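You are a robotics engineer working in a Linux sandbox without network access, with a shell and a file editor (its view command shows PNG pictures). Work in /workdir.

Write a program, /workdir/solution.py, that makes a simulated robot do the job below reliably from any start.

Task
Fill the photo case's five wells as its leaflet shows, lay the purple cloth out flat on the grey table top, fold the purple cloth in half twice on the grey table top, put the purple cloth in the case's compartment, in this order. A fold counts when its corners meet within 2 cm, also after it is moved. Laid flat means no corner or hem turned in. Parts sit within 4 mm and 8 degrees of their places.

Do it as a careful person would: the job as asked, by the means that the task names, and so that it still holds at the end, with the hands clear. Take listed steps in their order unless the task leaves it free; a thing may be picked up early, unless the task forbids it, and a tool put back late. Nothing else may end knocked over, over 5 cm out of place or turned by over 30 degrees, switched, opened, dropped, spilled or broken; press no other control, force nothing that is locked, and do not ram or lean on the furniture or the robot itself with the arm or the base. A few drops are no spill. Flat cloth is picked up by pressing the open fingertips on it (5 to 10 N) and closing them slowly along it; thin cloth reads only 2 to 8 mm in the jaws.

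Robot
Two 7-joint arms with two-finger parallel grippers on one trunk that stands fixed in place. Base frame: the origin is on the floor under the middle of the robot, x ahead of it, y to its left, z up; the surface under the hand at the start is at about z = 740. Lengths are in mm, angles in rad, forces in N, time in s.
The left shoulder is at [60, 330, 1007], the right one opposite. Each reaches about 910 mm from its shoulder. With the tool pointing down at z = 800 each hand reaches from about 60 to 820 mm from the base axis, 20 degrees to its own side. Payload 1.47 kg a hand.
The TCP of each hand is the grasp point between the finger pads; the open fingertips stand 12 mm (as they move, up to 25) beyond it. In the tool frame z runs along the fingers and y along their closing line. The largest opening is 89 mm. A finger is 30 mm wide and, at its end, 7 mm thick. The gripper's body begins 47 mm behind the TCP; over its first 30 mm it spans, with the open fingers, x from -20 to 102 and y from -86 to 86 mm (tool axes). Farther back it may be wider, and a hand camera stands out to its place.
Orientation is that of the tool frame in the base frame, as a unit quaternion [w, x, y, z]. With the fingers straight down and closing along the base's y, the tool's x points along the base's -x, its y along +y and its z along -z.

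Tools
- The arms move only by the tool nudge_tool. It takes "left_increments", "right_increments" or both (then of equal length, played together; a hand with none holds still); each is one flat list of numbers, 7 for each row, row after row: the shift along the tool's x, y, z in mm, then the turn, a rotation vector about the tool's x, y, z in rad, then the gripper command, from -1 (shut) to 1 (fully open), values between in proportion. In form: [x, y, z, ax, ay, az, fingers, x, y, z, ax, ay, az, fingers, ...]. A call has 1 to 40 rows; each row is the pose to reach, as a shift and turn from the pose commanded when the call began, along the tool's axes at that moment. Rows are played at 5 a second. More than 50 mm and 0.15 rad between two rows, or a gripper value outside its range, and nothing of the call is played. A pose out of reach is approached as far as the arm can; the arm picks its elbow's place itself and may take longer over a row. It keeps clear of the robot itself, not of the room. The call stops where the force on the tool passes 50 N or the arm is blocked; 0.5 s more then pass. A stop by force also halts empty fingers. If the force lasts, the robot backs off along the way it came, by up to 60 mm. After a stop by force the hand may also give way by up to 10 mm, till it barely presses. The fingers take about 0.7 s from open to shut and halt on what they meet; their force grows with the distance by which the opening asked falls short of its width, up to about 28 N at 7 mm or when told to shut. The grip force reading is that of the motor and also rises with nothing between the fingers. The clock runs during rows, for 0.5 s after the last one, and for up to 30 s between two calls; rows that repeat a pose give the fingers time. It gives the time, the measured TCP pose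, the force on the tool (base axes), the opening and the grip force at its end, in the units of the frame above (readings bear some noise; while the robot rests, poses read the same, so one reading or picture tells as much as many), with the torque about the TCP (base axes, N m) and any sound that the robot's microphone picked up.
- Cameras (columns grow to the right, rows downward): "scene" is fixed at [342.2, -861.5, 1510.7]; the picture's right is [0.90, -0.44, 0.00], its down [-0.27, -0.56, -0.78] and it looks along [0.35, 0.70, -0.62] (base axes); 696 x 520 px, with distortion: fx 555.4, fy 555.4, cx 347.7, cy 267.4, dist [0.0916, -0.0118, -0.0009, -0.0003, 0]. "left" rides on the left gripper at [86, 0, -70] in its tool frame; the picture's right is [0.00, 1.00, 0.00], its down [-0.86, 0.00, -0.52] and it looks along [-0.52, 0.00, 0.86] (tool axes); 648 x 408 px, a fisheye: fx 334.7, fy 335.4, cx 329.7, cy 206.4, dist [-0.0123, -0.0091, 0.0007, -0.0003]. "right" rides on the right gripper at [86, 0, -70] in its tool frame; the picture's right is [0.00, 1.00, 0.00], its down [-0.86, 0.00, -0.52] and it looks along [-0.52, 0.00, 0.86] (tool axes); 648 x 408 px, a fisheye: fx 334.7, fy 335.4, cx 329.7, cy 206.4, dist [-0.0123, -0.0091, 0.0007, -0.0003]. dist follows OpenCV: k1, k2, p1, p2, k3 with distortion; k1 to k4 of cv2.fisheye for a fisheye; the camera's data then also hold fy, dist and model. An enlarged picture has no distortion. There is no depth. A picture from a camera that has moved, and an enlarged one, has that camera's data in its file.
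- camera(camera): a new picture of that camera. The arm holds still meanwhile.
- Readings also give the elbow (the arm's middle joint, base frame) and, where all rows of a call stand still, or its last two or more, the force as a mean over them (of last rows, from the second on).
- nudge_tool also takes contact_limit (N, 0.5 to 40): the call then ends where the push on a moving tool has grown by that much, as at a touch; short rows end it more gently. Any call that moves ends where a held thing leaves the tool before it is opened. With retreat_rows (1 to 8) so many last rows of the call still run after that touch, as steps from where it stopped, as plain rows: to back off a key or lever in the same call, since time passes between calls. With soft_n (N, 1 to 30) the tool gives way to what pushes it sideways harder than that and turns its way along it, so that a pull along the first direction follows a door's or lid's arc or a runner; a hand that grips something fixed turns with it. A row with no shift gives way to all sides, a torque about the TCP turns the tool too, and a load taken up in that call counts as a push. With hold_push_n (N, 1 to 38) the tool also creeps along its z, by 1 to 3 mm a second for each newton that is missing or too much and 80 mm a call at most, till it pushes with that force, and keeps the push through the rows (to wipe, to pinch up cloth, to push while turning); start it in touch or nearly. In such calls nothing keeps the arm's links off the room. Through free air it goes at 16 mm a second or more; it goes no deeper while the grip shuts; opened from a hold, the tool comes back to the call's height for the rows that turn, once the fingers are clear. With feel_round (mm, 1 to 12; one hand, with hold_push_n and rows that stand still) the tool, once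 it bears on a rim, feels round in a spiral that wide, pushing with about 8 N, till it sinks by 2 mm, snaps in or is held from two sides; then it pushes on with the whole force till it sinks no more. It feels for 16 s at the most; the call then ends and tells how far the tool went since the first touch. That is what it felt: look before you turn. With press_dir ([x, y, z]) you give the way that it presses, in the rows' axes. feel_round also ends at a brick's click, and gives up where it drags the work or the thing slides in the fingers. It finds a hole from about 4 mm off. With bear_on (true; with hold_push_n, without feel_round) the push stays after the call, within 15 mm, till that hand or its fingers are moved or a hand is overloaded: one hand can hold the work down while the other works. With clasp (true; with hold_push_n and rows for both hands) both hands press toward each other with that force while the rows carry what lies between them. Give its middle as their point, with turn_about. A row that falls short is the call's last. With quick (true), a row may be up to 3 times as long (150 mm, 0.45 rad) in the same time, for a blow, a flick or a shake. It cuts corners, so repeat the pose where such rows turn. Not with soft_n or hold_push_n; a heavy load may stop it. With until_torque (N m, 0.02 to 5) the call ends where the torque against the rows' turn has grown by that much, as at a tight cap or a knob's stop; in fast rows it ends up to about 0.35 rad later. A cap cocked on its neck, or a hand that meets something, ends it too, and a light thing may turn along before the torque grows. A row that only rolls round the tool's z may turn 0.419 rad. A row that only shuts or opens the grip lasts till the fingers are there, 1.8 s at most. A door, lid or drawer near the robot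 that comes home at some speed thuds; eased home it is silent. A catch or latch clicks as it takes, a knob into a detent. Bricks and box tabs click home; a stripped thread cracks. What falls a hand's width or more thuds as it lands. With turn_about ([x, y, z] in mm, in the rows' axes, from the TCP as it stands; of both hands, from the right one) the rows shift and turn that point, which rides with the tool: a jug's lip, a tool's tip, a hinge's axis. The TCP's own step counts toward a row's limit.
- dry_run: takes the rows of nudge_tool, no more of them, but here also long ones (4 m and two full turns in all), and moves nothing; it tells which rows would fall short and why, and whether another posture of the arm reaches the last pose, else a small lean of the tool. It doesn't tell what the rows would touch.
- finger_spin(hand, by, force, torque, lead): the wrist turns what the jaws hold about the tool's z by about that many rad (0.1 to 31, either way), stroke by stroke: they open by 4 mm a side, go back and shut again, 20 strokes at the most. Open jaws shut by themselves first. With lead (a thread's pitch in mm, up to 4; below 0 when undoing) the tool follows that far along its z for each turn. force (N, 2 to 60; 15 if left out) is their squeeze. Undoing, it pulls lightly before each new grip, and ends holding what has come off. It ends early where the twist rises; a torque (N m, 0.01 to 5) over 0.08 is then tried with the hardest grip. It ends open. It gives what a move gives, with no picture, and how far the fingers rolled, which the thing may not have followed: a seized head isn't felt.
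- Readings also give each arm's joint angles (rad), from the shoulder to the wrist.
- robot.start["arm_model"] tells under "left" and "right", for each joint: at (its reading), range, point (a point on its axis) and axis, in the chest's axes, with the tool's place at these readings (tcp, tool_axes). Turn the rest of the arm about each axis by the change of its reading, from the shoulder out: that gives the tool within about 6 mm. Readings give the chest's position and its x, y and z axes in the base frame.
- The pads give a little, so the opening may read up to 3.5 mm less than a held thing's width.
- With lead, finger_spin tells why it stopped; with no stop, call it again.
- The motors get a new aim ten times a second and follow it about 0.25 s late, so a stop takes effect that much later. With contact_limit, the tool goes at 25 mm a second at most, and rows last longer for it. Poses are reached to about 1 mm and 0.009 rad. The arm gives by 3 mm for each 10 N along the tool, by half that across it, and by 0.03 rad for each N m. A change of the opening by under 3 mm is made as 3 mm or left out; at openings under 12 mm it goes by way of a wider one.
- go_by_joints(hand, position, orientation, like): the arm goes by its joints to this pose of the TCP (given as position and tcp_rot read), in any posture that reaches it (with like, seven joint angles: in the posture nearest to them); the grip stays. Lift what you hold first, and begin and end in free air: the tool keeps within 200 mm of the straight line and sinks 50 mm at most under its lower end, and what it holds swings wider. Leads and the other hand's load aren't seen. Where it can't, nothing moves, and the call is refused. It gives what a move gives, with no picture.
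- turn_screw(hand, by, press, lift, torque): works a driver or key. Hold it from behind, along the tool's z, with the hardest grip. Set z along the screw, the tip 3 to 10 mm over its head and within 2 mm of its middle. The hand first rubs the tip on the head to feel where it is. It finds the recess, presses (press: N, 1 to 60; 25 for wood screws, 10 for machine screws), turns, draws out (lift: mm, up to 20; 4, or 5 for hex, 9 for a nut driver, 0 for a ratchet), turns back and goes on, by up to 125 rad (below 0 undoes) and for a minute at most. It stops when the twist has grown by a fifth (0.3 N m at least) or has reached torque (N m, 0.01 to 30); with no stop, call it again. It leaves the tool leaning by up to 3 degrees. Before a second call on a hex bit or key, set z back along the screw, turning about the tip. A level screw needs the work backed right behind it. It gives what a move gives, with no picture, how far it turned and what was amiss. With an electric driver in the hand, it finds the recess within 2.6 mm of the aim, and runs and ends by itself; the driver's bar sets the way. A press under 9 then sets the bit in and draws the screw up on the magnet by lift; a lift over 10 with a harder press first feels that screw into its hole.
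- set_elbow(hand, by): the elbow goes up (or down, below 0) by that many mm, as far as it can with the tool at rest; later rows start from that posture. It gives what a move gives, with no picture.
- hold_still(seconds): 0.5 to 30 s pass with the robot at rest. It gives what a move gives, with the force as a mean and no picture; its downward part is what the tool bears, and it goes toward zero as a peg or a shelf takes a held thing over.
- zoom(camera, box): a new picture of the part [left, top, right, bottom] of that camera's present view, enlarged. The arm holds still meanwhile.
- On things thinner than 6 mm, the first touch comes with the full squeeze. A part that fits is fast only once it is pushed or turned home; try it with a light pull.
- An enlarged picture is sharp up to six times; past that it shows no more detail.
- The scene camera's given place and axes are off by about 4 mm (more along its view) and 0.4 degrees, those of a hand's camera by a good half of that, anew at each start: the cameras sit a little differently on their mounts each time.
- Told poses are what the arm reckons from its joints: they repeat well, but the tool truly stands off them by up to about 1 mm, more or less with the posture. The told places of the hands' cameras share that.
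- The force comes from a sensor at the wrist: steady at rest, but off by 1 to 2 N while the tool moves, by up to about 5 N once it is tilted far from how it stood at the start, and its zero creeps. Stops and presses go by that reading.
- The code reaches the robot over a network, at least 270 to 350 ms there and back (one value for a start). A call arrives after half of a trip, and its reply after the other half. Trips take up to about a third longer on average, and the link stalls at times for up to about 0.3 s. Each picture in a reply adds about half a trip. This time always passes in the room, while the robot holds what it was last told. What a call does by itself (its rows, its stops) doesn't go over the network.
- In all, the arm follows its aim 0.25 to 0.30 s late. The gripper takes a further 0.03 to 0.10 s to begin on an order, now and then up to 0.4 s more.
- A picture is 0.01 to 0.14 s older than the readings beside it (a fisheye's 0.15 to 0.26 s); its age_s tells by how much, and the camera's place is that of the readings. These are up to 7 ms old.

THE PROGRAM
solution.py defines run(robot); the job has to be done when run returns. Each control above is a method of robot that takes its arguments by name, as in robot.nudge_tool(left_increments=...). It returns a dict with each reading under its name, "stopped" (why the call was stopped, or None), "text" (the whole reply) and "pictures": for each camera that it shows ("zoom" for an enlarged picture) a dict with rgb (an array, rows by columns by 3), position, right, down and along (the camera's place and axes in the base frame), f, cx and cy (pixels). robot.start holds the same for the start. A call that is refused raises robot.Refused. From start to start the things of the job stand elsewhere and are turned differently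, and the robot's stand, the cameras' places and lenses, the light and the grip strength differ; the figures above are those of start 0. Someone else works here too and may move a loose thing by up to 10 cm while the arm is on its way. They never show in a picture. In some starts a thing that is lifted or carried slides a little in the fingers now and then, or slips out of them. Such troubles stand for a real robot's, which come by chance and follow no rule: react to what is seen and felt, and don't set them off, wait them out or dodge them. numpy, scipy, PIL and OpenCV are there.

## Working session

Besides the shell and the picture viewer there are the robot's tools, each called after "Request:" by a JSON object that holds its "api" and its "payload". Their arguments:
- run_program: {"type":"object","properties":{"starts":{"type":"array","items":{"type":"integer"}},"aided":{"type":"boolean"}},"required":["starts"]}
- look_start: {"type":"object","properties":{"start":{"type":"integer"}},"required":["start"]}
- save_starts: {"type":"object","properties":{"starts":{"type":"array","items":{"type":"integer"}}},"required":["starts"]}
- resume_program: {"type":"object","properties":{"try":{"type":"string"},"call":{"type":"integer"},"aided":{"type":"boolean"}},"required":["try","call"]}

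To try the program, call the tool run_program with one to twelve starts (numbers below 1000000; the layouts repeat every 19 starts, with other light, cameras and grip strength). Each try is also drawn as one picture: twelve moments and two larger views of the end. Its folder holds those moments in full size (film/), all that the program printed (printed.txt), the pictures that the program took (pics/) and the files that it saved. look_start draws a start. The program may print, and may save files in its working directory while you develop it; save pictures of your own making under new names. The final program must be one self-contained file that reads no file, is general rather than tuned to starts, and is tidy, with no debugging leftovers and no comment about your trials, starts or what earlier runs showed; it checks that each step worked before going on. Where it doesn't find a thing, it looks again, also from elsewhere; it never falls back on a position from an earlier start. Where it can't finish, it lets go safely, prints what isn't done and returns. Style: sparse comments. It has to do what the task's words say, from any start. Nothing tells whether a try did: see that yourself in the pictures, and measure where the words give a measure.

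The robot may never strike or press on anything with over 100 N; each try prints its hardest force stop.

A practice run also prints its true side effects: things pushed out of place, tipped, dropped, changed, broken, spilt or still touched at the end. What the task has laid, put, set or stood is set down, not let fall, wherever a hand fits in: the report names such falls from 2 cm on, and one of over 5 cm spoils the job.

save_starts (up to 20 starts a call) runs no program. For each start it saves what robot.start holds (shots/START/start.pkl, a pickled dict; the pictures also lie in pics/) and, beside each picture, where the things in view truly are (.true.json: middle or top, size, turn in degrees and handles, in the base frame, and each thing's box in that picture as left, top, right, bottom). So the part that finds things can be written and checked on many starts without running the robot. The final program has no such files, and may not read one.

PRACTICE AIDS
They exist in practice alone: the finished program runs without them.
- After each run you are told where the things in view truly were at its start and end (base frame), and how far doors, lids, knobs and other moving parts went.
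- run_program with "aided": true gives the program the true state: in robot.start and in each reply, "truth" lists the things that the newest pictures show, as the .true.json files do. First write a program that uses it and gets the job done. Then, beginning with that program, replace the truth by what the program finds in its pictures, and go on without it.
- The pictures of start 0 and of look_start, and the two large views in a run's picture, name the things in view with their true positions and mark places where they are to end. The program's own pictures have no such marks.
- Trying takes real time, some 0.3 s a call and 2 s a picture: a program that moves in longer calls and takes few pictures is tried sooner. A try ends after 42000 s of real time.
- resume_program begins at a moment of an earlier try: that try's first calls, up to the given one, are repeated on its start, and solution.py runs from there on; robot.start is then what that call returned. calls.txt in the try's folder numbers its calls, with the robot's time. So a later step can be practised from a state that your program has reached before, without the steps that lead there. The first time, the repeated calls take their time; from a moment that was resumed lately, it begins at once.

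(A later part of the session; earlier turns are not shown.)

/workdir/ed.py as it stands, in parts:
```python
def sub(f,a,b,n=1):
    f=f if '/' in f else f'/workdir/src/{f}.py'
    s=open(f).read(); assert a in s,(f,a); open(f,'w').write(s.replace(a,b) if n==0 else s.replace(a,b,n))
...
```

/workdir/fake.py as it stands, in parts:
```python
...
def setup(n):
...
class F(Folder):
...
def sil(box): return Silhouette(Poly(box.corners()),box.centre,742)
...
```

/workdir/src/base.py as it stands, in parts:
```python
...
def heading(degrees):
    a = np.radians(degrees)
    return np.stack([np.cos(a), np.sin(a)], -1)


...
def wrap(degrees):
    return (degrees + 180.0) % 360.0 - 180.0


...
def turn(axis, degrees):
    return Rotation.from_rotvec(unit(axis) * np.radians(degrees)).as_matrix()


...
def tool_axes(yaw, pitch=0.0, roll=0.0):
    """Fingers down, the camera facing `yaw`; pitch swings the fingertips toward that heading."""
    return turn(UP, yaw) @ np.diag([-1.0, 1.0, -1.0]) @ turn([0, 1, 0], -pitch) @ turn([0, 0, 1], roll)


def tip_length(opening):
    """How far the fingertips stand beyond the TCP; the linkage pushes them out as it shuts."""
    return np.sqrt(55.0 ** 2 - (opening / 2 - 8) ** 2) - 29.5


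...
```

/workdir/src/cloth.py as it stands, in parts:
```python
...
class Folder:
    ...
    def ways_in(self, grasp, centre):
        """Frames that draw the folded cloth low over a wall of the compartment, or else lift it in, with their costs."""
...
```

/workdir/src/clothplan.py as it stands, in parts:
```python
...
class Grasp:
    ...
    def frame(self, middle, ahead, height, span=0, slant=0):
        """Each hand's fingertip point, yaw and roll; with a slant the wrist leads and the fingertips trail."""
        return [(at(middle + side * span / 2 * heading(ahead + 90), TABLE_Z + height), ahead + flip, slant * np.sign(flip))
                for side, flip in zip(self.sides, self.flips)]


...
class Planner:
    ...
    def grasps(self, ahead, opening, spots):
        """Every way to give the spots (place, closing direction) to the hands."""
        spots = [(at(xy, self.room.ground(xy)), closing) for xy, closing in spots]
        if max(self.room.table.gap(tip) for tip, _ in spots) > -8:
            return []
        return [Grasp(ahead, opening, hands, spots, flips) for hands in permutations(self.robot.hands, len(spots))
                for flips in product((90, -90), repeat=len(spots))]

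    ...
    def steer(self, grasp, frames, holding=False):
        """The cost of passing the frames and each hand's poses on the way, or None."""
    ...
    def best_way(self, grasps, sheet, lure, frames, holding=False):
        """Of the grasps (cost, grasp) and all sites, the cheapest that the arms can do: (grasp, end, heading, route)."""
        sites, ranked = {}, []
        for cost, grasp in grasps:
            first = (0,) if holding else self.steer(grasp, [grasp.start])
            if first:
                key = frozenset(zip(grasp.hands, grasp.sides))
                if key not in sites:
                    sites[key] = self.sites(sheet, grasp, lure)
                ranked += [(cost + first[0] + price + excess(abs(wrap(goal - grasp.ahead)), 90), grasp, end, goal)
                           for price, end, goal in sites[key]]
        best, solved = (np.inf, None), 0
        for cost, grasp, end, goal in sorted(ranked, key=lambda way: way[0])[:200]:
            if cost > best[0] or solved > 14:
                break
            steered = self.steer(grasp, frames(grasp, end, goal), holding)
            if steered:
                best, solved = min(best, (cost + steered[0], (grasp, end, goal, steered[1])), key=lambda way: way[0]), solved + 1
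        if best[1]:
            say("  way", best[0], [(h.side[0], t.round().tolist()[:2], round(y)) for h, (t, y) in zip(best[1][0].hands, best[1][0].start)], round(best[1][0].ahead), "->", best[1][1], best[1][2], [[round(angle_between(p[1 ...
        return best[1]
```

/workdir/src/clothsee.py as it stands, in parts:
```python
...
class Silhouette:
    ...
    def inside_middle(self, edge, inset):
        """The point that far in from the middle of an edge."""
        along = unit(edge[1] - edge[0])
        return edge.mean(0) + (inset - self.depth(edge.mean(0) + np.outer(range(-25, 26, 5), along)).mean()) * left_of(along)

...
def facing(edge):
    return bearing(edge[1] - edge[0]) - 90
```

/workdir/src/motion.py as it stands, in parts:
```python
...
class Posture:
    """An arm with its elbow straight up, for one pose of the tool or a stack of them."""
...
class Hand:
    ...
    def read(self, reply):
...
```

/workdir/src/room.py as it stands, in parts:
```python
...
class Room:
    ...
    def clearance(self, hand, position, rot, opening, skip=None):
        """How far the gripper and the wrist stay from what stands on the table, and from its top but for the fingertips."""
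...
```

```bash
cd /workdir; cat src/cloth.py; cat dev.py; cat ed.py; cat fake.py fk.sh; cat v/fold_dev.py; cat ll
```

```text
# ---------------------------------------------------------------- handling the cloth

PINCH_FORCE = 8.0
SINGLE_RIDGE = 3.0
SLANT = 40
SURVEY_PITCH = 26
TUNE = dict(w1=46, w2=48, h2=10, diag=498)


def holds_cloth(hand):
    return 0.6 < hand.width < 22


def above(route, height, opening=None):
    return {hand: [(poses[0][0] + height * UP, poses[0][1], opening)] for hand, poses in route.items()}


def anywhere(centres, _):
    return excess(np.linalg.norm(centres - [480, 150], axis=-1), 150)


class Folder:
    def __init__(self, robot, room):
        self.robot, self.room, self.planner = robot, room, Planner(robot, room)
        self.chance = np.random.default_rng(0)
        self.ahead = 0.0
        self.last_held = []
        self.done = 0

    # ---- looking

    def survey(self, z=TABLE_Z + 2, yaw=180):
        robot, room = self.robot, self.room
        for _ in range(5):
            hand, aim = robot.left if room.cloth[1] > 0 else robot.right, at(room.cloth, TABLE_Z)
            robot.rearrange({hand: (*hand.vantage(aim, 500, yaw, -SURVEY_PITCH, SURVEY_PITCH), MAX_OPENING)})
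            wide = robot.look(hand)
            heap = find_heap([wide], room.table)
            if heap is None:
                room.survey()
                continue
            room.cloth = (heap.min(0) + heap.max(0)) / 2
            if norm(room.cloth - aim[:2]) < 80:
                radius = np.abs(at(heap - room.cloth, 0) @ wide.axes[:, :2]).max() + 35
                shape = Silhouette(robot.zoom(hand, at(room.cloth, TABLE_Z), radius), room.cloth, z)
                say("survey", shape.centre, shape.share * 100, [(t.corner.round().tolist(), round(t.flaw, 1)) for t in shape.tips], [round(length_of(e)) for e in shape.edges])
                Spy.me.cloth()
                room.check_case(wide)
                return shape
        raise GiveUp("the cloth was not found")

    def calibrate(self, shape):
        """Learn how the left camera sits, from a second picture of the flat cloth with the hand turned round."""
        hand, first = self.robot.left, shape.view
        other = self.survey(yaw=20)
        slides = turn([0, 1, 0], -SURVEY_PITCH)[:, :2]
        shift = slides @ np.linalg.lstsq(((first.tool[1] - other.view.tool[1]) @ slides)[:2], other.centre - shape.centre, rcond=None)[0]
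        say("  left mount", shift)
        if norm(shift) < 9:
            hand.mount[:3] += shift
            other.view.remount(hand.mount)
        return Silhouette(other.view, other.centre, other.z)

    # ---- moving

    def approach(self, goals, shape):
        """Bring the hands over the cloth; with a shape, True only if it still lies so."""
        robot, first = self.robot, next(iter(goals))
        for hand in goals:
            robot.untangle(hand)
        return robot.rearrange(goals) and (shape is None or shape.matches(robot.look(first), first.pos))

    def touch(self, grasp, route, shape):
        """Set the fingertips on the cloth at the route's start."""
        if self.approach({hand: path[0] for hand, path in above(route, HOVER, grasp.opening).items()}, shape):
            self.robot.follow(above(route, -2), speed=25, settle=0, contact_limit=5)
            if all(hand.pos[2] < route[hand][0][0][2] + 18 for hand in route):
                return True
            self.release(grasp.hands, grasp.opening)
        return False

    def pinch(self, grasp, route, shape=None):
        """Press the open fingertips on the cloth, close them along it and try the hold."""
        robot, opening = self.robot, grasp.opening
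        if self.touch(grasp, route, shape):
            openings = [opening, opening, *np.linspace(opening, 16, 5), 0, 0]
            robot.play({hand: [(hand.pos, hand.rot, width) for width in openings] for hand in route}, hold_push_n=PINCH_FORCE)
            say("  pinched", [hand.width for hand in route])
            Spy.me.cloth()
            if all(map(holds_cloth, route)) and robot.follow(above(route, 18), speed=90) and all(map(holds_cloth, route)):
                return True
            robot.follow(above(route, 5), speed=25, settle=0, contact_limit=5)
            self.release(grasp.hands, opening)
        return False

    def scoop(self, grasp, route, shape):
        """Slip the lower of the slanted fingers under the raised crease and shut the upper one on it."""
        robot, hand = self.robot, grasp.hands[0]
        position, rot, _ = route[hand][0]
        position, lead = position + (grasp.opening - 4) / 2 * upper_side(rot), at(6 * heading(grasp.ahead), 0)
        if self.approach({hand: (position + lead - HOVER * rot[:, 2], rot, grasp.opening)}, shape):
            robot.move(hand, position + lead, speed=25, settle=0, contact_limit=5)
            if hand.pos[2] < position[2] + 8:
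                robot.move(hand, position, speed=25, settle=0)
                robot.grip([hand], 16, rows=4, settle=0)
                robot.grip([hand], 0, settle=2)
                say("  scooped", hand.width)
                if holds_cloth(hand):
                    return True
            self.release([hand], grasp.opening)
        return False

    def release(self, hands, opening):
        self.last_held = [(hand.fingertips()[:2], hand.width > SINGLE_RIDGE) for hand in hands]
        self.robot.grip(hands, opening, rows=2, settle=0)
        self.robot.follow({hand: [(hand.pos - 25 * hand.rot[:, 2] + height * UP, None, None) for height in (0, HOVER - 25)]
                           for hand in hands}, speed=120, settle=0)

    def carry(self, route, first, last):
        arrived = self.robot.follow({hand: poses[first:last] for hand, poses in route.items()}, speed=150)
        say("  w", [hand.width for hand in route])
        Spy.me.cloth()
        return all(holds_cloth(hand) and (arrived or norm(hand.pos - poses[last - 1][0]) < 25) for hand, poses in route.items())

    def lay(self, route, first, opening):
        """Follow the route to its end on the table and let go."""
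        if all(map(holds_cloth, route)) and self.carry(route, first, -1):
            self.robot.follow({hand: poses[-1:] for hand, poses in route.items()}, speed=25, contact_limit=6)
            self.release(list(route), opening)
        else:
            self.put_down()

    def way_down(self, hands, sheet):
        """A route that lays the cloth which those hands hold now, or None."""
        tips = [hand.fingertips() for hand in hands]
        line = bearing(tips[0] - tips[1]) if len(hands) == 2 else hands[0].yaw()
        grasps = []
        for ahead in [self.ahead] if len(hands) == 2 else line + np.arange(0, 360, 90):
            flips = [90 * round(wrap(hand.yaw() - ahead) / 90) for hand in hands]
            grasps.append((0, Grasp(ahead, 30, hands, [(tip, ahead) for tip in tips], flips)))

        def frames(grasp, end, goal):
            return sheet.carry(grasp, grasp.middle, grasp.ahead, end, goal, sheet.span - 8) + sheet.lay(grasp, end, goal)

        way = self.planner.best_way(grasps, sheet, anywhere, frames, holding=True)
        if way:
            self.room.cloth = way[1] - sheet.hang / 2 * heading(way[2])
        return way and way[3]

    def put_down(self):
        """Lay the cloth on the table with one hand, if any still holds it."""
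        robot = self.robot
        hand, idle = sorted(robot.hands, key=holds_cloth, reverse=True)
        robot.grip([idle] if holds_cloth(hand) else robot.hands, 50)
        lift = [(at(hand.pos, max(hand.pos[2], TABLE_Z + 200)), None, None)]
        robot.follow({hand: 2 * lift, idle: [(at(idle.pos, max(idle.pos[2], TABLE_Z + 200)), None, None), idle.rest()]})
        if holds_cloth(hand):
            route = self.way_down([hand], Sheet(0, 380, 0, 12))
            if route and self.carry(route, 0, -1):
                robot.follow({hand: route[hand][-1:]}, speed=25, contact_limit=6)
            elif holds_cloth(hand):
                robot.move(hand, at(hand.pos, TABLE_Z + 45), speed=25, contact_limit=4)
            self.release([hand], 44)

    # ---- laying it flat

    def corner_spot(self, tip, side):
        """Where to pinch a tip across the edge before it (0) or after it (1), and the direction to close in."""
        along = tip.sides[side]
        inward = left_of(along) * (1 if side else -1)
        reach = np.clip(8 + 43 / np.tan(np.radians(tip.angle + 0.1)), 20, 60)
        return tip.corner + reach * along + 18 * inward, bearing(-inward)

    def hem_doubt(self, shape, first, second):
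        """Near 0 if the outline from one tip to the other looks like a whole hem."""
        length = norm(first.corner - second.corner)
        miss = max((length - CLOTH_SIDE - 8) / 10, (CLOTH_SIDE - 10 - length) / 30, 0)
        doubt = min(miss, 6) + 0.6 * (first.flaw + second.flaw) + min(shape.bulge(first, second) / 15, 4)
        again = [thick for tip in (first, second) for xy, thick in self.last_held if norm(tip.xy - xy) < 60]
        return doubt + (shape.share < 0.8) * (0.35 * len(again) + sum(again) + 1.7 * (len(again) > 1))

    def spread(self, shape, whim):
        """Take the two tips likeliest to be the ends of a hem, pull them taut and draw the cloth over the table."""
        robot, grasps, sure = self.robot, [], set()
        for first, second in permutations(shape.tips, 2):
            spots = [self.corner_spot(first, 1), self.corner_spot(second, 0)]
            if norm(spots[0][0] - spots[1][0]) > 115 and min(shape.depth(xy) for xy, _ in spots) > 6:
                ways, doubt = self.planner.grasps(bearing(spots[1][0] - spots[0][0]) - 90, 50, spots), self.hem_doubt(shape, first, second)
                sure.update(ways if doubt < 0.8 and shape.share > 0.75 else [])
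                cost = 2 * doubt + whim * self.chance.random()
                grasps += [(cost, grasp) for grasp in ways]
        sheet = Sheet(CLOTH_SIDE - 42, 305, 90, 22)

        def frames(grasp, end, goal):
            middle, span = grasp.middle - 60 * heading(grasp.ahead), grasp.span - 6
            return [grasp.start, grasp.frame(middle, grasp.ahead, 140, span),
                    *sheet.carry(grasp, middle, grasp.ahead, end, goal, span), *sheet.lay(grasp, end, goal)]

        way = self.planner.best_way(sorted(grasps, key=lambda item: item[0])[:120], sheet, anywhere, frames)
        if way is None:
            return False
        grasp, end, self.ahead, route = way
        if not self.pinch(grasp, route):
            return True
        self.room.cloth = end - sheet.hang / 2 * heading(self.ahead)
        if self.carry(route, 1, -4) and grasp not in sure:
            apart = at(heading(self.ahead + 90), 0) * (470 - grasp.span) / 2
            robot.follow({hand: [(hand.pos + side * apart, None, None)] for hand, side in zip(grasp.hands, grasp.sides)},
                         speed=20, settle=0, contact_limit=3)
            span = norm(robot.left.fingertips() - robot.right.fingertips()) - 4
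            say("  span", span, [hand.width for hand in route])
            Spy.me.cloth()
            if all(map(holds_cloth, route)):
                better = self.way_down(grasp.hands, Sheet(span, np.interp(span, (340, 430), (305, 235)), sheet.run_up, sheet.end_height))
                if better or span < sheet.span:
                    self.lay(better, 0, 50) if better else self.put_down()
                    return True
        self.lay(route, -4, 50)
        return True

    def draw_out(self, shape):
        """Take the cloth anywhere with one hand and lay it where there is room."""
        spots = lattice(shape.centre - 200, shape.centre + 200, 20).reshape(-1, 2)
        for xy in self.chance.permutation(spots[shape.depth(spots) > 25]):
            ahead = self.chance.uniform(0, 360)
            for grasp in self.planner.grasps(ahead, 44, [(xy, ahead)]):
                steered = self.planner.steer(grasp, [grasp.start, grasp.frame(xy, ahead, 300)])
                if steered:
                    if self.pinch(grasp, steered[1]):
                        self.carry(steered[1], 1, 2)
                        self.put_down()
                    return
        raise GiveUp("the cloth cannot be reached")

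    def is_flat(self, shape):
        return shape.share > 0.965 and shape.is_oblong((326, 350), (326, 350), 7, 11) and self.room.case.gap(shape.outline).min() > -3

    def flatten(self, shape, rounds=24):
        best, stale = 0.0, 0
        for _ in range(rounds):
            best, stale = (shape.share, 0) if shape.share > best + 0.04 else (best, stale + 1)
            if stale >= 4 and shape.share < 0.7 or not self.spread(shape, 1.0 * stale):
                self.draw_out(shape)
                best = 0.0
            shape = self.survey()
            if self.is_flat(shape):
                return shape
        raise GiveUp("the cloth would not lie flat")

    def square_up(self, shape):
        """Where the weave is askew, stroke the cloth outward along its shorter diagonal; True if that was tried."""
        short, long = sorted((shape.edges[::2, 0], shape.edges[1::2, 0]), key=length_of)
        along = unit(short[1] - short[0])
        say("  diagonals", length_of(short), length_of(long))
        ways = [(*steered, grasp) for closing in (bearing(along), bearing(along) + 90)
                for grasp in self.planner.grasps(bearing(along) - 90, 20, [(short[0] + 45 * along, closing), (short[1] - 45 * along, closing)])
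                if (steered := self.planner.steer(grasp, [grasp.start]))]
        if length_of(long) - length_of(short) < 7 or not ways:
            return False
        _, route, grasp = min(ways, key=lambda way: way[0])
        if self.touch(grasp, route, shape):
            stroke = at(along, 0) * (TUNE["diag"] - length_of(short)) / 2
            self.robot.play({hand: [(hand.pos + side * share * stroke, hand.rot, 20) for share in ramp(np.arange(10), 1, 8)]
                             for hand, side in zip(grasp.hands, grasp.sides)}, hold_push_n=PINCH_FORCE)
            Spy.me.cloth()
            self.release(grasp.hands, 20)
        return True

    # ---- folding

    def turning(self, centres, ahead):
        """For each free wall's inward heading: the degrees that cloth at those places must turn on its way in."""
        way = self.room.compartment().centre - centres
        course = np.degrees(np.arctan2(way[..., 1], way[..., 0]))
        return {entry: np.abs(wrap(course - ahead)) + np.abs(wrap(entry - course))
                for entry in self.room.case.yaw + np.array([90, 180, 270])}

    def lure_strip(self, centres, goal):
        left, right = (np.linalg.norm(centres - hand.shoulder[:2], axis=-1) for hand in self.robot.hands)
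        turning = np.min([list(self.turning(centres, goal + side).values()) for side in (90, -90)], axis=(0, 1))
        return excess(right - 630, 70) + excess(340 - left, 40) + excess(turning, 120)

    def lure_packet(self, centres, goal):
        right = np.linalg.norm(centres - self.robot.right.shoulder[:2], axis=-1)
        turning = np.min(list(self.turning(centres, goal).values()), axis=0)
        return excess(turning, 30) + excess(right - 600, 200) + excess(62 - self.room.case.gap(centres + 88 * heading(goal)), 8)

    def fold(self, shape, first):
        """Lift the cloth by the middles of two opposite edges, so that its halves hang together, and lay it down."""
        edges, grasps = shape.edges, []
        for pair in zip(edges[:2], edges[2:]):
            if length_of(pair[0]) > 250:
                spots = [shape.inside_middle(edge, 22) for edge in pair]
                for ahead in bearing(spots[0] - spots[1]) + np.array([90, -90]):
                    grasps += self.planner.grasps(ahead, TUNE["w1" if first else "w2"], [(xy, ahead) for xy in spots])
                sheet = Sheet(CLOTH_SIDE - 46 if first else norm(spots[0] - spots[1]), 150, 50, 12, SLANT)

        def frames(grasp, end, goal):
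            span = min(grasp.span, sheet.span - 2)
            return [grasp.start, grasp.frame(grasp.middle, grasp.ahead, sheet.top, span),
                    *sheet.carry(grasp, grasp.middle, grasp.ahead, end, goal, span), *sheet.lay(grasp, end, goal)]

        way = grasps and self.planner.best_way([(0, grasp) for grasp in grasps], sheet, self.lure_strip if first else self.lure_packet, frames)
        if not way:
            return False
        grasp, end, goal, route = way
        if self.pinch(grasp, route, shape):
            self.ahead, self.room.cloth = goal, end - sheet.hang / 2 * heading(goal)
            self.lay(route, 1, 32)
        return True

    def is_strip(self, shape):
        return shape.is_oblong((150, 180), (320, 358), 10, 22)

    def is_packet(self, shape):
        return shape.is_oblong((145, 184), (145, 184), 10, 22)

    # ---- putting it in the case

    def ways_in(self, grasp, centre):
        """Frames that draw the folded cloth low over a wall of the compartment, or else lift it in, with their costs."""
        room = self.room
        goal, hanging = room.compartment().centre, Sheet(0, 150, 30, 22, SLANT)
        s = np.linspace(0.1, 1, 10)
        for entry, turning in self.turning(centre, grasp.ahead).items():
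            pull = norm(goal - centre) / 3
            curve = BPoly(np.array([centre, centre + pull * heading(grasp.ahead), goal - pull * heading(entry), goal])[:, None], [0, 1])
            track, course = curve(s), unit(curve(s, 1))
            tips = track + 71 * course
            heights = np.minimum(np.interp(np.linalg.norm(tips - tips[-1], axis=1), (0, 60, 170), (22, 58, 70)), 15 + 220 * s)
            yield (excess(turning, 45) + excess(80 - room.foam().gap(track).min(), 10),
                   [grasp.frame(xy, bearing(way), height, 0, SLANT) for xy, way, height in zip(tips, course, heights)])
            yield (5 + turning / 200, [grasp.frame(centre, grasp.ahead, 200),
                                       *hanging.carry(grasp, centre, grasp.ahead, tips[-1], entry, 0), *hanging.lay(grasp, tips[-1], entry)])

    def stow(self, shape):
        room = self.room
        self.robot.rearrange({})
        room.look_for_case()
        crease = min(shape.edges, key=lambda edge: abs(wrap(facing(edge) - self.ahead)))
        ways = []
        for grasp in self.planner.grasps(facing(crease), 40, [(shape.inside_middle(crease, 10), facing(crease))]):
            start = grasp.frame(grasp.middle, grasp.ahead, room.ground(grasp.middle) - TABLE_Z + 7.5, 0, SLANT)
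            for cost, frames in self.ways_in(grasp, shape.centre):
                steered = self.planner.steer(grasp, [start] + frames)
                if steered:
                    ways.append((cost + steered[0] + 0.5 * (grasp.hands[0] is self.robot.left), grasp, steered[1]))
        if not ways:
            return False
        cost, grasp, route = min(ways, key=lambda way: way[0])
        say("  stow", cost, grasp.hands[0].side, round(grasp.ahead), [p[0].round().tolist() for p in route[grasp.hands[0]][::5]], [round(angle_between(p[1][:, 2], -UP)) for p in route[grasp.hands[0]]])
        if self.scoop(grasp, route, shape):
            room.cloth = room.compartment().centre
            self.lay(route, 1, 32)
        return True
"""helpers for experiments"""
import sys,time,pickle,os,json
for _f in open('/workdir/src/ORDER').read().split(): exec(compile(open(f'/workdir/src/{_f}.py').read(),_f+'.py','exec'))
class Spy:
    """logs calls; keeps the truth if there is one"""
    def __init__(s,api):
        Spy.me=s; s._a=api; s.start=dict(api.start); s.Refused=api.Refused; s.n=0; s.truth={}; s.pics=[]; s.state=s.start
        s.no=int(os.getcwd().split('start')[-1]); s0=f'/workdir/v/start{s.no}.pkl'
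        if s.start.get('t')==0: pickle.dump(s.start,open(s0,'wb'))
        else:
            s0=pickle.load(open(s0,'rb')); s.start['arm_model']=s0['arm_model']; s.start['pictures']=s0['pictures']
        s.log=open('log.txt','w',buffering=1); s._t(s.start); s.t0=time.time()
        if 'left_position' not in s.start: s.start.update({k:v for k,v in s.hold_still(seconds=0.5).items() if k!='pictures'})
    def _t(s,r):
        for t in r.get('truth') or []: s.truth[t['name']]=t
    def say(s,*a): print(*a,file=s.log)
    def __getattr__(s,name):
        def call(**kw):
            t=time.time(); r=getattr(s._a,name)(**kw); s.n+=1; s._t(r)
            opts={k:(len(v)//7 if k.endswith('increments') else np.round(v).tolist() if k=='box' else v) for k,v in kw.items()}
            line=f"[{s.n}] {name} {opts} real={time.time()-t:.1f}/{time.time()-s.t0:.0f}".replace('_increments','').replace("'",'').replace('nudge_tool ','')
            if 'left_position' in r:
                s.state=r
                line+=f" t={r['t']}"
                for h in ('left','right'):
                    if h+'_increments' in kw or kw.get('hand')==h: line+=f" {h[0].upper()}{r[h+'_position']} F{r[h+'_ft_force']} w{r[h+'_width']} q{np.round(r[h+'_joint angles'],1).tolist()}".replace(', ',',')
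                extra=[l for l in r['text'].split('\n') if not l.startswith(('left_','right_','t:','chest','left joints','right joints'))]
                if extra: line+=' !! '+str(extra)[:170]
            elif name=='dry_run': line+=r['text']
            for c,p in r.get('pictures',{}).items():
                side=kw.get('camera'); q=dict(p); q['rgb']=cv2.imencode('.png',p['rgb'])[1]
                q.update(n=s.n,side=side,truth=dict(s.truth),tool=[s.state.get(f'{side}_{k}') for k in ('position','tcp_rot','width')])
                os.makedirs('pk',exist_ok=True); pickle.dump(q,open(f'pk/{s.n:03d}.pkl','wb'))
            s.say(line)
            return r
        return call
    def cloth(s):
        t=s.truth.get('purple cloth')
        if t: s.say('   true',np.int32(t['own_corners']).tolist(),t['lies_open'],t['top_z'],'d',[round(norm(np.subtract(t['own_corners'][i],t['own_corners'][j]))) for i,j in ((0,1),(1,2),(2,3),(3,0),(0,2),(1,3))]); return np.array(t['own_corners'])
def cam_pose(cam_at,yaw,pitch):
    R=tool_axes(yaw,pitch); return np.array(cam_at,float)-R@CAMERA_IN_TOOL,R
def load(f):
    q=pickle.load(open(f,'rb')); q['rgb']=cv2.imdecode(q['rgb'],1); tool=None
    if q['tool'][0] is not None:
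        w,x,y,z=q['tool'][1]; tool=(np.array(q['tool'][0]),Rotation.from_quat([x,y,z,w]).as_matrix(),q['tool'][2])
    v=View(q,tool); v.truth=q['truth']; v.side=q['side']; v.n=q['n']; v.width=q['tool'][2]; return v

def say(*a): print(*[np.round(x,1).tolist() if isinstance(x,(np.ndarray,float)) else x for x in a],file=Spy.me.log if hasattr(Spy,'me') else sys.stdout)
class TrueRoom:
    def __init__(s,x):
        sys.path.insert(0,'/workdir'); T={}
        for c in ['scene','left','right']:
            for t in json.load(open(f'/workdir/shots/{x.no%19}/pics/000_{c}.true.json'))['things']: T[t['name']]=t
        s.table=Box(T['grey table top']['top'],0,787,910); c=T['orange photo case']; s.case=Box(c['centre'],c['yaw']+90,336,216,766); s.cloth=np.array(T['purple cloth']['centre'][:2])
import glob
def views(d): return [load(f) for f in sorted(glob.glob(d+'/pk/*.pkl'))]
def sub(f,a,b,n=1):
    f=f if '/' in f else f'/workdir/src/{f}.py'
    s=open(f).read(); assert a in s,(f,a); open(f,'w').write(s.replace(a,b) if n==0 else s.replace(a,b,n))
def cut(f,a,b,new):
    """replace from a up to (not including) b; b None = end"""
    f=f if '/' in f else f'/workdir/src/{f}.py'
    s=open(f).read(); i=s.index(a); j=len(s) if b is None else s.index(b,i+1); open(f,'w').write(s[:i]+new+s[j:])
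"""offline planner test with a fake robot and synthetic cloth"""
exec(open("/workdir/lay.py").read().split("if _"+"_name")[0])
import time
class Poly:
    """a view that shows a purple polygon"""
    def __init__(s,pts): s.p=np.array(pts,float)
    def tone(s,P):
        inside=Prism(s.p,0).gap(P)<0
        return np.where(inside[...,None],[0.3,-0.5,-0.5],[0,0,0])
def setup(n):
    T=truth(n)
    class Api: start=pickle.load(open(f'/workdir/shots/{n}/start.pkl','rb'))
    b=Robot(Api); room=Room(b)
    room.table=Box(T['grey table top']['top'],0,797,920); c=T['orange photo case']
    room.case=Box(c['centre'],bearing(np.subtract(T["case's compartment"]['top'],c['centre'])),336,216,766)
    for k,t in T.items():
        if 'leaflet' in k: room.leaflet=Box(t['centre'],t['yaw'],*t['size'][:2],1010)
    for k,y in zip(KINDS,(-70,-35,0,35,70)): room.parts[k]=Part(k,at(room.case.point([-90,y]),752+k.height/2),UP)
    return b,room
class F(Folder):
    def pinch(s,grasp,route,shape=None): s.got=(grasp,route); return False
    scoop=touch=pinch
def spy(f):
    old=f.planner.best_way
    def bw(*a,**k): f.way=old(*a,**k); return f.way
    f.planner.best_way=bw
def sil(box): return Silhouette(Poly(box.corners()),box.centre,742)
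if __name__=='__main__':
  for n in map(int,sys.argv[1:]):
    b,room=setup(n); f=F(b,room); spy(f); print('== layout',n,'comp',room.compartment().centre.round(),round(room.case.yaw)); t=time.time()
    box=Box(truth(n)['purple cloth']['centre'],20,190,170)
    for i in range(2):
        if not f.spread(sil(box),0): print('NO SPREAD'); break
        box=Box(f.way[1]-150*heading(f.way[2]),f.way[2],340,340)
    for sg in (1,-1):
        if not f.square_up(Silhouette(Poly(box.corners()+sg*8*np.outer([1,1,-1,-1],box.axes[0])),box.centre,742)): print('NO SQUARE')
    if not f.fold(sil(box),True): print('NO FOLD1'); continue
    box=Box(f.way[1]-70*heading(f.way[2]),f.way[2],168,340)
    if not f.fold(sil(box),False): print('NO FOLD2'); continue
    box=Box(f.way[1]-70*heading(f.way[2]),f.way[2],165,168); f.ahead=f.way[2]
    b.rearrange=lambda g:0; room.look_for_case=lambda:0
    if not f.stow(sil(box)): print('NO STOW')
    print('  %.1fs'%(time.time()-t))
cat /tmp/f1.txt /tmp/f2.txt | grep -v diagonals | sed 's/\.0\b//g; s/, /,/g' | awk '/^==/{n=0} {n++; if(n==2||n==3){if($1!="way")print; next} print}' | cut -c1-170
exec(open('/workdir/exp.py').read())
import traceback
def run(api):
    x=Spy(api); b=Robot(x); room=Room(b); T=TrueRoom(x)
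    room.table,room.case=T.table,T.case
    C=x.cloth()[:,:2]; room.cloth=C.mean(0); f=Folder(b,room); L,R=b.hands
    try:
        s=f.calibrate(f.survey())
        if f.square_up(s): s=f.survey(); say(f.is_flat(s))
        say('PHASE fold1'); f.fold(s,True); s=f.survey(745)
        if not f.is_strip(s): return
        say('PHASE fold2'); f.fold(s,False); s=f.survey(749)
        if not f.is_packet(s): return
        say('PHASE stow'); f.stow(s); s=f.survey(754); f.is_packet(s)
    except Exception: say(traceback.format_exc())
#!/bin/bash
cd /workdir; date
for d in $(ls -d runs/* | tail -${1:-1}); do echo "== $d"; grep -v "^\[" $d/log.txt | grep -v "match\|^  w \|room" | sed 's/\.0\b//g; s/, /,/g; s/\[\[[0-9]*,[0-9]*,[0-9]*,[0-9]*,.*//' | uniq | cut -c1-200; grep '!!' $d/log.txt | grep -v "as was asked" | sed 's/ q\[[^]]*\]//g' | cut -c1-330; grep -c "set_elbow\|go_by" $d/log.txt; done
```

```bash
cd /workdir; python3 - <<'E'
from ed import *
sub('clothplan','for h, (t, y) in zip','for h, (t, y, _) in zip')
E
(python3 fake.py 0 1 2 4 5 6 7 8 9 >/tmp/f1.txt 2>&1 &); python3 fake.py 10 11 12 13 14 15 16 17 18 >/tmp/f2.txt 2>&1; sleep 20; sh fk.sh; cat exp.py
```

```text
== layout 0 comp [ 617. -127.] 6
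  way 0.9 [('r',[497,75],-105),('l',[574,362],75)] -15 -> [530,175] 0 [[0,0,0,0,14,30,32],[0,0,0,0,14,30,40]]
  way 4 [('r',[398,175],180),('l',[522,175],180)] 270 -> [545,90] 285 [[10,10,10,10,21,41,41],[20,20,20,20,22,24,24]]
  stow 0.1 right -75 [[550,71,767],[609,-65,827],[626,-214,781]] [40,40,40,40,40,40,40,40,40,40,40]
  23.6s
== layout 1 comp [ 627. -297.] -8
  way 1.6 [('r',[545,-43],90),('l',[545,253],90)] 0 -> [590,110] 15 [[0,0,0,0,14,20,8],[0,0,0,0,14,30,40]]
  way 4.3 [('r',[462,76],-165),('l',[583,108],-165)] -75 -> [545,10] 285 [[0,0,10,10,12,24,41],[20,20,20,20,22,19,8]]
  stow 0.3 right -75 [[550,-9,767],[627,-190,829],[615,-383,781]] [40,40,40,40,40,40,40,40,40,40,40]
  23.9s
== layout 2 comp [ 535. -250.] 9
  way 0.7 [('r',[467,-25],75),('l',[544,262],75)] -15 -> [560,75] 0 [[0,0,0,0,14,30,30],[0,0,0,0,14,30,40]]
  way 2.6 [('l',[428,75],360),('r',[552,75],180)] 270 -> [500,-70] 270 [[10,10,10,10,12,24,41],[10,10,0,0,16,36,36]]
NO STOW
  24.2s
== layout 4 comp [ 576. -157.] -3
  way 0.9 [('r',[467,45],75),('l',[544,332],75)] -15 -> [545,160] 0 [[0,0,0,0,14,30,32],[0,0,0,0,14,30,40]]
  way 3.6 [('l',[413,160],360),('r',[537,160],180)] 270 -> [530,30] 285 [[10,10,10,10,12,19,19],[0,0,20,20,33,40,40]]
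  stow 1.6 right -75 [[547,17,770],[585,-110,827],[571,-244,781]] [49,44,41,41,41,41,41,41,41,41,40]
  31.3s
== layout 5 comp [372. -53.] 100
  way 1.4 [('r',[527,90],-105),('l',[604,377],-105)] -15 -> [425,135] 285 [[0,0,0,0,0,0,14,30,40],[0,0,0,0,0,0,14,30,40]]
  way 4 [('r',[423,142],105),('l',[391,263],-75)] 15 -> [380,140] 300 [[0,0,0,32,58,45,44,40,40],[0,0,0,0,0,0,14,30,40]]
  stow 3.6 left -60 [[400,132,770],[372,-10,827],[375,-133,788]] [49,44,41,41,41,41,41,41,40,36,35]
  33.0s
== layout 6 comp [ 568. -209.] -14
  way 1.2 [('r',[467,15],75),('l',[544,302],75)] -15 -> [560,150] 0 [[0,0,0,0,14,30,20],[0,0,0,0,14,30,40]]
  way 3.5 [('l',[428,150],360),('r',[552,150],180)] 270 -> [575,-20] 270 [[10,10,10,10,12,19,34],[0,10,20,20,24,30,36]]
  stow 1.5 right -90 [[588,-37,770],[586,-167,827],[547,-293,781]] [49,44,41,41,41,41,41,41,41,41,40]
  25.0s
== layout 7 comp [485. -70.] 44
  way 0.9 [('r',[440,122],-90),('l',[440,418],90)] 0 -> [455,180] 330 [[0,0,0,0,0,14,30,40],[0,0,0,0,0,14,30,40]]
  way 4 [('l',[449,184],-210),('r',[340,246],-210)] -120 -> [380,130] 300 [[20,20,10,10,20,20,22,34,34],[0,20,20,20,10,10,21,32,40]]
  stow 0.2 right -60 [[390,114,767],[443,-25,827],[546,-132,781]] [40,40,40,40,40,40,40,40,40,40,40]
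  33.0s
== layout 8 comp [ 507. -162.] 179
  way 0.5 [('r',[512,40],-105),('l',[589,327],75)] -15 -> [530,145] 345 [[0,0,0,0,14,30,40],[0,0,0,0,14,30,40]]
  way 3.8 [('l',[523,147],-195),('r',[402,179],-195)] -105 -> [455,70] 285 [[10,10,10,10,10,12,24,34],[20,20,20,20,20,26,41,40]]
  stow 0.1 right -75 [[460,51,767],[507,-95,828],[505,-249,781]] [40,40,40,40,40,40,40,40,40,40,40]
  28.7s
== layout 9 comp [ 479. -286.] 16
  way 0.4 [('r',[545,-43],90),('l',[545,253],90)] 0 -> [470,30] 0 [[0,0,0,0,14,30,40],[0,0,0,0,14,30,40]]
  way 2 [('l',[338,30],360),('r',[462,30],180)] 270 -> [425,-90] 285 [[10,10,10,10,12,24,34],[0,0,10,10,21,24,40]]
  stow 0 right -75 [[430,-109,767],[466,-239,826],[502,-370,781]] [40,40,40,40,40,40,40,40,40,40,40]
  24.5s
== layout 10 comp [588. -97.] 93
  way 1 [('r',[455,62],-90),('l',[455,358],90)] 0 -> [515,210] 0 [[0,0,0,0,14,30,32],[0,0,0,0,14,30,40]]
  way 4 [('r',[383,210],180),('l',[507,210],180)] 270 -> [545,90] 285 [[10,10,10,10,21,41,41],[20,20,20,20,22,24,24]]
NO STOW
  30.0s
== layout 11 comp [ 544. -153.] 22
  way 0.7 [('r',[515,11],105),('l',[438,298],105)] 15 -> [515,170] 0 [[0,0,0,0,14,30,30],[0,0,0,0,14,30,40]]
  way 2.6 [('l',[383,170],360),('r',[507,170],180)] 270 -> [470,15] 285 [[0,0,10,10,4,8,34],[10,10,10,10,26,36,36]]
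NO STOW
  30.3s
== layout 12 comp [ 633. -222.] 3
  way 1.4 [('r',[467,15],-105),('l',[544,302],-285)] -195 -> [455,90] 180 [[0,0,0,0,14,20,40],[0,0,0,0,14,24,34]]
  way 4.6 [('r',[463,90],180),('l',[587,90],180)] 270 -> [575,10] 285 [[10,10,10,10,12,34,41],[20,20,20,20,22,8,8]]
  stow 0.1 right -75 [[580,-9,767],[628,-155,828],[638,-309,781]] [40,40,40,40,40,40,40,40,40,40,40]
  30.6s
== layout 13 comp [ 493. -184.] -4
  way 0.5 [('r',[416,51],-120),('l',[564,309],-120)] -30 -> [515,150] 345 [[0,0,0,0,14,30,40],[0,0,0,0,14,30,40]]
  way 3.7 [('l',[508,152],-195),('r',[387,184],-195)] -105 -> [500,0] 270 [[10,10,10,10,12,24,24],[20,20,20,20,22,41,41]]
NO STOW
  32.6s
== layout 14 comp [ 472. -239.] -1
  way 0.8 [('r',[379,31],-135),('l',[589,241],-135)] -225 -> [410,180] 150 [[0,0,0,0,14,30,40],[0,0,0,0,14,32,32]]
  way 3.2 [('r',[525,114],-210),('l',[416,176],-210)] -120 -> [455,-55] 255 [[20,20,20,20,26,41,44],[0,0,10,10,12,24,40]]
NO STOW
  36.7s
== layout 15 comp [ 410. -112.] 163
  way 0.5 [('r',[467,45],-105),('l',[544,332],75)] -15 -> [485,190] 345 [[0,0,0,0,14,30,40],[0,0,0,0,14,30,40]]
  way 3.9 [('l',[478,192],-195),('r',[357,224],-195)] -105 -> [425,75] 270 [[10,10,10,10,12,19,34],[20,20,20,20,22,30,40]]
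  stow 1.6 right -90 [[438,58,770],[430,-72,827],[385,-195,781]] [49,44,41,41,41,41,41,41,41,41,40]
  27.4s
== layout 16 comp [561. -71.] 84
  way 1.7 [('r',[292,250],180),('l',[588,249],180)] 270 -> [440,100] 270 [[0,0,0,0,14,32,32],[0,10,10,10,4,20,40]]
  way 4.2 [('r',[440,108],90),('l',[440,232],-90)] 0 -> [500,125] 300 [[0,0,10,32,45,45,38,36,40],[0,0,0,0,0,0,14,30,30]]
  stow 3.2 left -60 [[510,109,767],[563,-14,832],[546,-146,789]] [40,40,40,30,32,24,24,24,19,19,19]
  30.1s
== layout 17 comp [612. -88.] 12
  way 1 [('r',[452,115],-105),('l',[529,402],75)] -15 -> [515,205] 0 [[0,0,0,0,14,30,32],[0,0,0,0,14,30,40]]
  way 4 [('r',[383,205],180),('l',[507,205],180)] 270 -> [485,130] 300 [[10,10,10,10,10,12,24,40],[20,20,20,20,20,26,41,34]]
  stow 0.2 right -60 [[495,114,767],[592,-16,828],[630,-173,781]] [40,40,40,40,40,40,40,40,40,40,40]
  27.5s
== layout 18 comp [ 615. -196.] 9
  way 1.2 [('r',[542,20],-105),('l',[619,307],-285)] -195 -> [440,115] 180 [[0,0,0,0,14,30,40],[0,0,0,0,14,24,34]]
  way 4.3 [('r',[448,114],180),('l',[572,114],180)] 270 -> [575,-15] 285 [[10,10,10,10,22,34,41],[20,20,20,20,12,8,8]]
NO STOW
  23.0s
exec(open('/workdir/dev.py').read())
def variant():
    L=open('/workdir/v/queue').read().split('\n'); open('/workdir/v/queue','w').write('\n'.join(L[1:])); say('VARIANT',L[0]); return eval(L[0])
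def tcp(xy,h,rot,w=0): return at(xy,740+h+14*abs(rot[2,0]))-tip_length(w)*rot[:,2]
def pinch2(b,T,w,F=8,step=7):
    b.follow({h:[(tcp(p,70,R,w),R,w)] for h,(p,R) in T.items()},settle=0)
    b.follow({h:[(tcp(p,z,R,w),R,w) for z in (30,10,4,1,-1)] for h,(p,R) in T.items()},speed=150)
    b.play({h:[(h.pos,h.rot,o) for o in list(np.linspace(w,16,5))+[0,0]] for h in T},hold_push_n=F)
def closeup(b,h): return b.zoom(h,h.pos+25*h.rot[:,2],55)
def overview(b,c,r=230):
    L,R=b.left,b.right; y=bearing(L.rot[:,1])-90; y=np.clip(round((y%360)/90)*90,90,270)
    p,Q=cam_pose(at(c-30*heading(y),1150),y,-15)
    b.follow({L:[(p,Q,89)],R:[([400,-230,950],tool_axes(bearing(R.rot[:,1])-90),None)]}); b.zoom(L,at(c,740),r); return b.api.cloth()

def draglay(b,hands,ends,rots,d,hang,extra,h1=4,speed=150,pics=()):
    """ends: xy of tips when laid"""
    prof=[(hang+extra,hang+20),(hang+extra-50,hang-25),(hang-30,hang-35),(0,h1)]
    P={h:[(tcp(ends[h]-d*s,z,rots[h]),rots[h],None) for s,z in prof] for h in hands}
    b.follow({h:[(h.pos+[0,0,hang+20],None,None),P[h][0]] for h in hands},speed=speed,settle=3); b.api.cloth()
    for h in pics: b.look(h)
    b.follow({h:P[h][1:] for h in hands},speed=speed,settle=0); b.api.cloth()
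```

```bash
cd /workdir; cat > t9.py <<'E'
exec(open('/workdir/fake.py').read().split("if __name__=='__main__'")[0])
for n,end,g in ((2,[500,-70],270),(10,[545,90],285),(11,[470,15],285),(13,[500,0],270),(14,[455,-55],255),(18,[575,-15],285)):
    b,room=setup(n); f=F(b,room)
    box=Box(end-70*heading(g),g,165,168); s=sil(box)
    crease=min(s.edges,key=lambda e:abs(wrap(facing(e)-g)))
    print(n,'nose gap',room.case.gap(crease.mean(0)).round())
    for grasp in f.planner.grasps(facing(crease),40,[(s.inside_middle(crease,10),facing(crease))]):
        h=grasp.hands[0]
        out=[]
        for sl in (40,35,30):
            (tip,yaw,roll),=grasp.frame(grasp.middle,grasp.ahead,7.5,0,sl)
            rot=turn(UP,yaw)@turn([1,0,0],roll)@tool_axes(0); p=tip-tip_length(10)*rot[:,2]
            out.append((round(float(Posture(h,p,rot).ease),2),round(room.clearance(h,p+6*UP,rot,10),1)))
        print('  ',h.side,grasp.flips,out,[bool(f.planner.steer(grasp,fr)) for c,fr in f.ways_in(grasp,s.centre)])
E
python3 t9.py; ls runs | tail -5; grep -v "^\[" runs/039*/log.txt | head -30; grep '!!' runs/039*/log.txt | cut -c1-300
```

```text
2 nose gap 63.0
   left (90,) [(-0.35, 2.0), (-0.11, 5.2), (0.18, 12.0)] [False, False, False, False, False, False]
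   left (-90,) [(-0.35, 2.0), (-0.11, 5.2), (0.18, 12.0)] [False, True, True, True, False, False]
   right (90,) [(0.5, 2.0), (0.41, 5.2), (0.27, 12.0)] [True, True, False, True, True, True]
   right (-90,) [(0.5, 2.0), (0.43, 5.2), (0.37, 12.0)] [True, True, True, True, True, True]
10 nose gap 65.0
   left (90,) [(0.36, -0.9), (0.51, 5.1), (0.63, 12.0)] [True, True, True, True, True, True]
   left (-90,) [(0.36, -0.9), (0.51, 5.1), (0.63, 12.0)] [True, True, True, True, True, True]
   right (90,) [(0.26, -0.9), (0.15, 5.1), (0.03, 12.0)] [True, True, False, True, True, False]
   right (-90,) [(0.63, -0.9), (0.58, 5.1), (0.55, 12.0)] [True, True, False, False, True, True]
11 nose gap 64.0
   left (90,) [(0.39, 2.6), (0.54, 5.3), (0.68, 12.0)] [True, False, False, False, True, True]
   left (-90,) [(0.39, 2.6), (0.54, 5.3), (0.68, 12.0)] [True, True, True, True, True, True]
   right (90,) [(0.48, 2.6), (0.38, 5.3), (0.25, 12.0)] [True, True, False, True, True, False]
   right (-90,) [(0.57, 2.6), (0.5, 5.3), (0.45, 12.0)] [True, True, True, True, True, True]
13 nose gap 64.0
   left (90,) [(0.37, 2.9), (0.51, 5.4), (0.62, 12.0)] [True, True, False, False, True, True]
   left (-90,) [(0.37, 2.9), (0.51, 5.4), (0.62, 12.0)] [True, True, True, True, True, True]
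   right (90,) [(0.44, 2.9), (0.31, 5.4), (0.14, 12.0)] [True, False, False, True, True, True]
   right (-90,) [(0.44, 2.9), (0.37, 5.4), (0.32, 12.0)] [True, True, True, True, True, True]
14 nose gap 64.0
   left (90,) [(0.5, -0.4), (0.6, 5.1), (0.65, 12.0)] [True, False, False, False, True, True]
   left (-90,) [(0.5, -0.4), (0.6, 5.1), (0.7, 12.0)] [True, True, False, False, True, True]
   right (90,) [(0.19, -0.4), (0.22, 5.1), (0.15, 12.0)] [True, True, False, True, True, True]
   right (-90,) [(0.19, -0.4), (0.22, 5.1), (0.15, 12.0)] [True, False, True, True, True, True]
18 nose gap 65.0
   left (90,) [(-0.35, 1.2), (-0.35, 5.1), (-0.35, 12.0)] [False, True, False, False, False, False]
   left (-90,) [(-0.35, 1.2), (-0.35, 5.1), (-0.35, 12.0)] [False, False, True, True, False, False]
   right (90,) [(0.37, 1.2), (0.28, 5.1), (0.19, 12.0)] [True, False, False, True, True, True]
   right (-90,) [(0.73, 1.2), (0.67, 5.1), (0.62, 12.0)] [True, True, True, True, True, True]
035_start13
036_start13
037_start13
038_start13
039_start13
   true [[410, 305, 741], [406, 304, 741], [406, -39, 741], [423, -40, 741]] 0.5 758.0 d [4, 343, 17, 345, 344, 344]
survey [489.8, 133.4] 49.8 [([576.0, -39.0], 0.6), ([575.0, 303.0], 0.1), ([408.0, 308.0], 0.1), ([410.0, -39.0], 0.0)] [343, 172, 338, 164]
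   true [[410, 305, 741], [406, 304, 741], [406, -39, 741], [423, -40, 741]] 0.5 758.0 d [4, 343, 17, 345, 344, 344]
  way 1.8 [('l', [426.0, 135.0], 359), ('r', [551.0, 132.0], 179)] 269 -> [485.0, -20.0] 270 [[10, 10, 10, 10, 10, 10, 10], [0, 0, 10, 10, 10, 10, 10]]
  match 0 785
  pinched [4.5, 4.5]
   true [[404, 283, 741], [399, 280, 741], [407, -18, 741], [423, -23, 741]] 0.45 761.0 d [6, 298, 17, 307, 301, 304]
  w [3.2, 4.5]
   true [[396, 162, 743], [395, 159, 743], [391, 145, 741], [406, 151, 742]] 0.23 796.0 d [3, 15, 16, 15, 18, 14]
folded at [396.0, 124.0, 742.0] fwd [-8.0, -3.0, 9.0, 2.0] lat [-1.0, -2.0, -6.0, 8.0] z [1.0, 1.0, -1.0, -0.0] max 17 top 758.0 34.0 34.5
survey [483.4, 49.0] 25.4 [([571.0, -36.0], 0.0), ([564.0, 137.0], 0.0), ([393.0, 131.0], 0.2), ([404.0, -39.0], 0.0)] [170, 168, 170, 173]
   true [[395, 132, 743], [394, 128, 743], [390, 116, 741], [404, 122, 742]] 0.26 758.0 d [4, 13, 15, 13, 17, 12]
at at [396.0, 124.0, 742.0] fwd [-8.0, -4.0, 8.0, 3.0] lat [-0.0, -2.0, -6.0, 8.0] z [1.0, 1.0, -1.0, -0.0] max 17 top 758.0 88.8 40.5
shut at [395.0, 128.0, 742.0] fwd [-8.0, -4.0, 8.0, 3.0] lat [-0.0, -2.0, -6.0, 8.0] z [1.0, 1.0, -1.0, -0.0] max 17 top 758.0 88.8 3.2
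mid at [400.0, 7.0, 742.0] fwd [-6.0, -1.0, 6.0, 1.0] lat [0.0, -2.0, -6.0, 8.0] z [0.0, 0.0, -0.0, -0.0] max 15 top 817.0 88.8 3.2
near at [400.0, -84.0, 747.0] fwd [-4.0, 1.0, 2.0, -0.0] lat [-1.0, -2.0, -4.0, 7.0] z [0.0, 1.0, -1.0, -1.0] max 11 top 784.0 88.8 3.2
end at [404.0, -96.0, 747.0] fwd [-4.0, 1.0, 2.0, 0.0] lat [-1.0, -1.0, -4.0, 7.0] z [0.0, 1.0, -1.0, -1.0] max 11 top 772.0 88.8 3.2
open at [404.0, -96.0, 747.0] fwd [-4.0, 1.0, 2.0, 0.0] lat [-1.0, -1.0, -4.0, 7.0] z [0.0, 1.0, -1.0, -1.0] max 11 top 767.0 88.8 31.5
out at [404.0, -96.0, 747.0] fwd [-4.0, 1.0, 2.0, 0.0] lat [-1.0, -1.0, -4.0, 7.0] z [0.0, 1.0, -1.0, -1.0] max 11 top 764.0 88.8 31.5
survey [484.4, -179.9] 25.3 [([566.0, -269.0], 0.0), ([571.0, -98.0], 0.0), ([401.0, -92.0], 0.0), ([399.0, -265.0], 0.0)] [168, 171, 171, 169]
   true [[403, -92, 747], [403, -97, 748], [400, -98, 746], [411, -96, 746]] 0.25 764.0 d [5, 4, 11, 9, 7, 8]
  oblong [168.3, 169.4, 171.1, 171.3] 2.0 2.0 -3.0
[7] {left: 15, right: 15, contact_limit: 5} real=13.8/54 t=181.8 L[421.1,134.6,767.3] F[0.6,0.5,1.6] w48.0 q[1.3,0.2,-0.7,2.6,0.2,0.2,-2.8] R[551.3,132.5,764.9] F[-0.2,0.3,0.1] w48.0 q[0.7,1.0,0.1,1.2,-0.1,1.0,0.8] !! ["stopped in row 15 (left hand): the force on the tool changed by as much as was a
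[19] {right: 18, contact_limit: 5} real=5.8/278 t=220.1 R[488.6,-43.7,781.0] F[-0.4,1.9,1.7] w40.5 q[0.4,0.4,-0.0,2.2,1.3,0.7,-0.7] !! ["stopped in row 15 (right hand): the force on the tool changed by as much as was asked; the commanded pose now lies on the row's line, as far along as the tool got"
```

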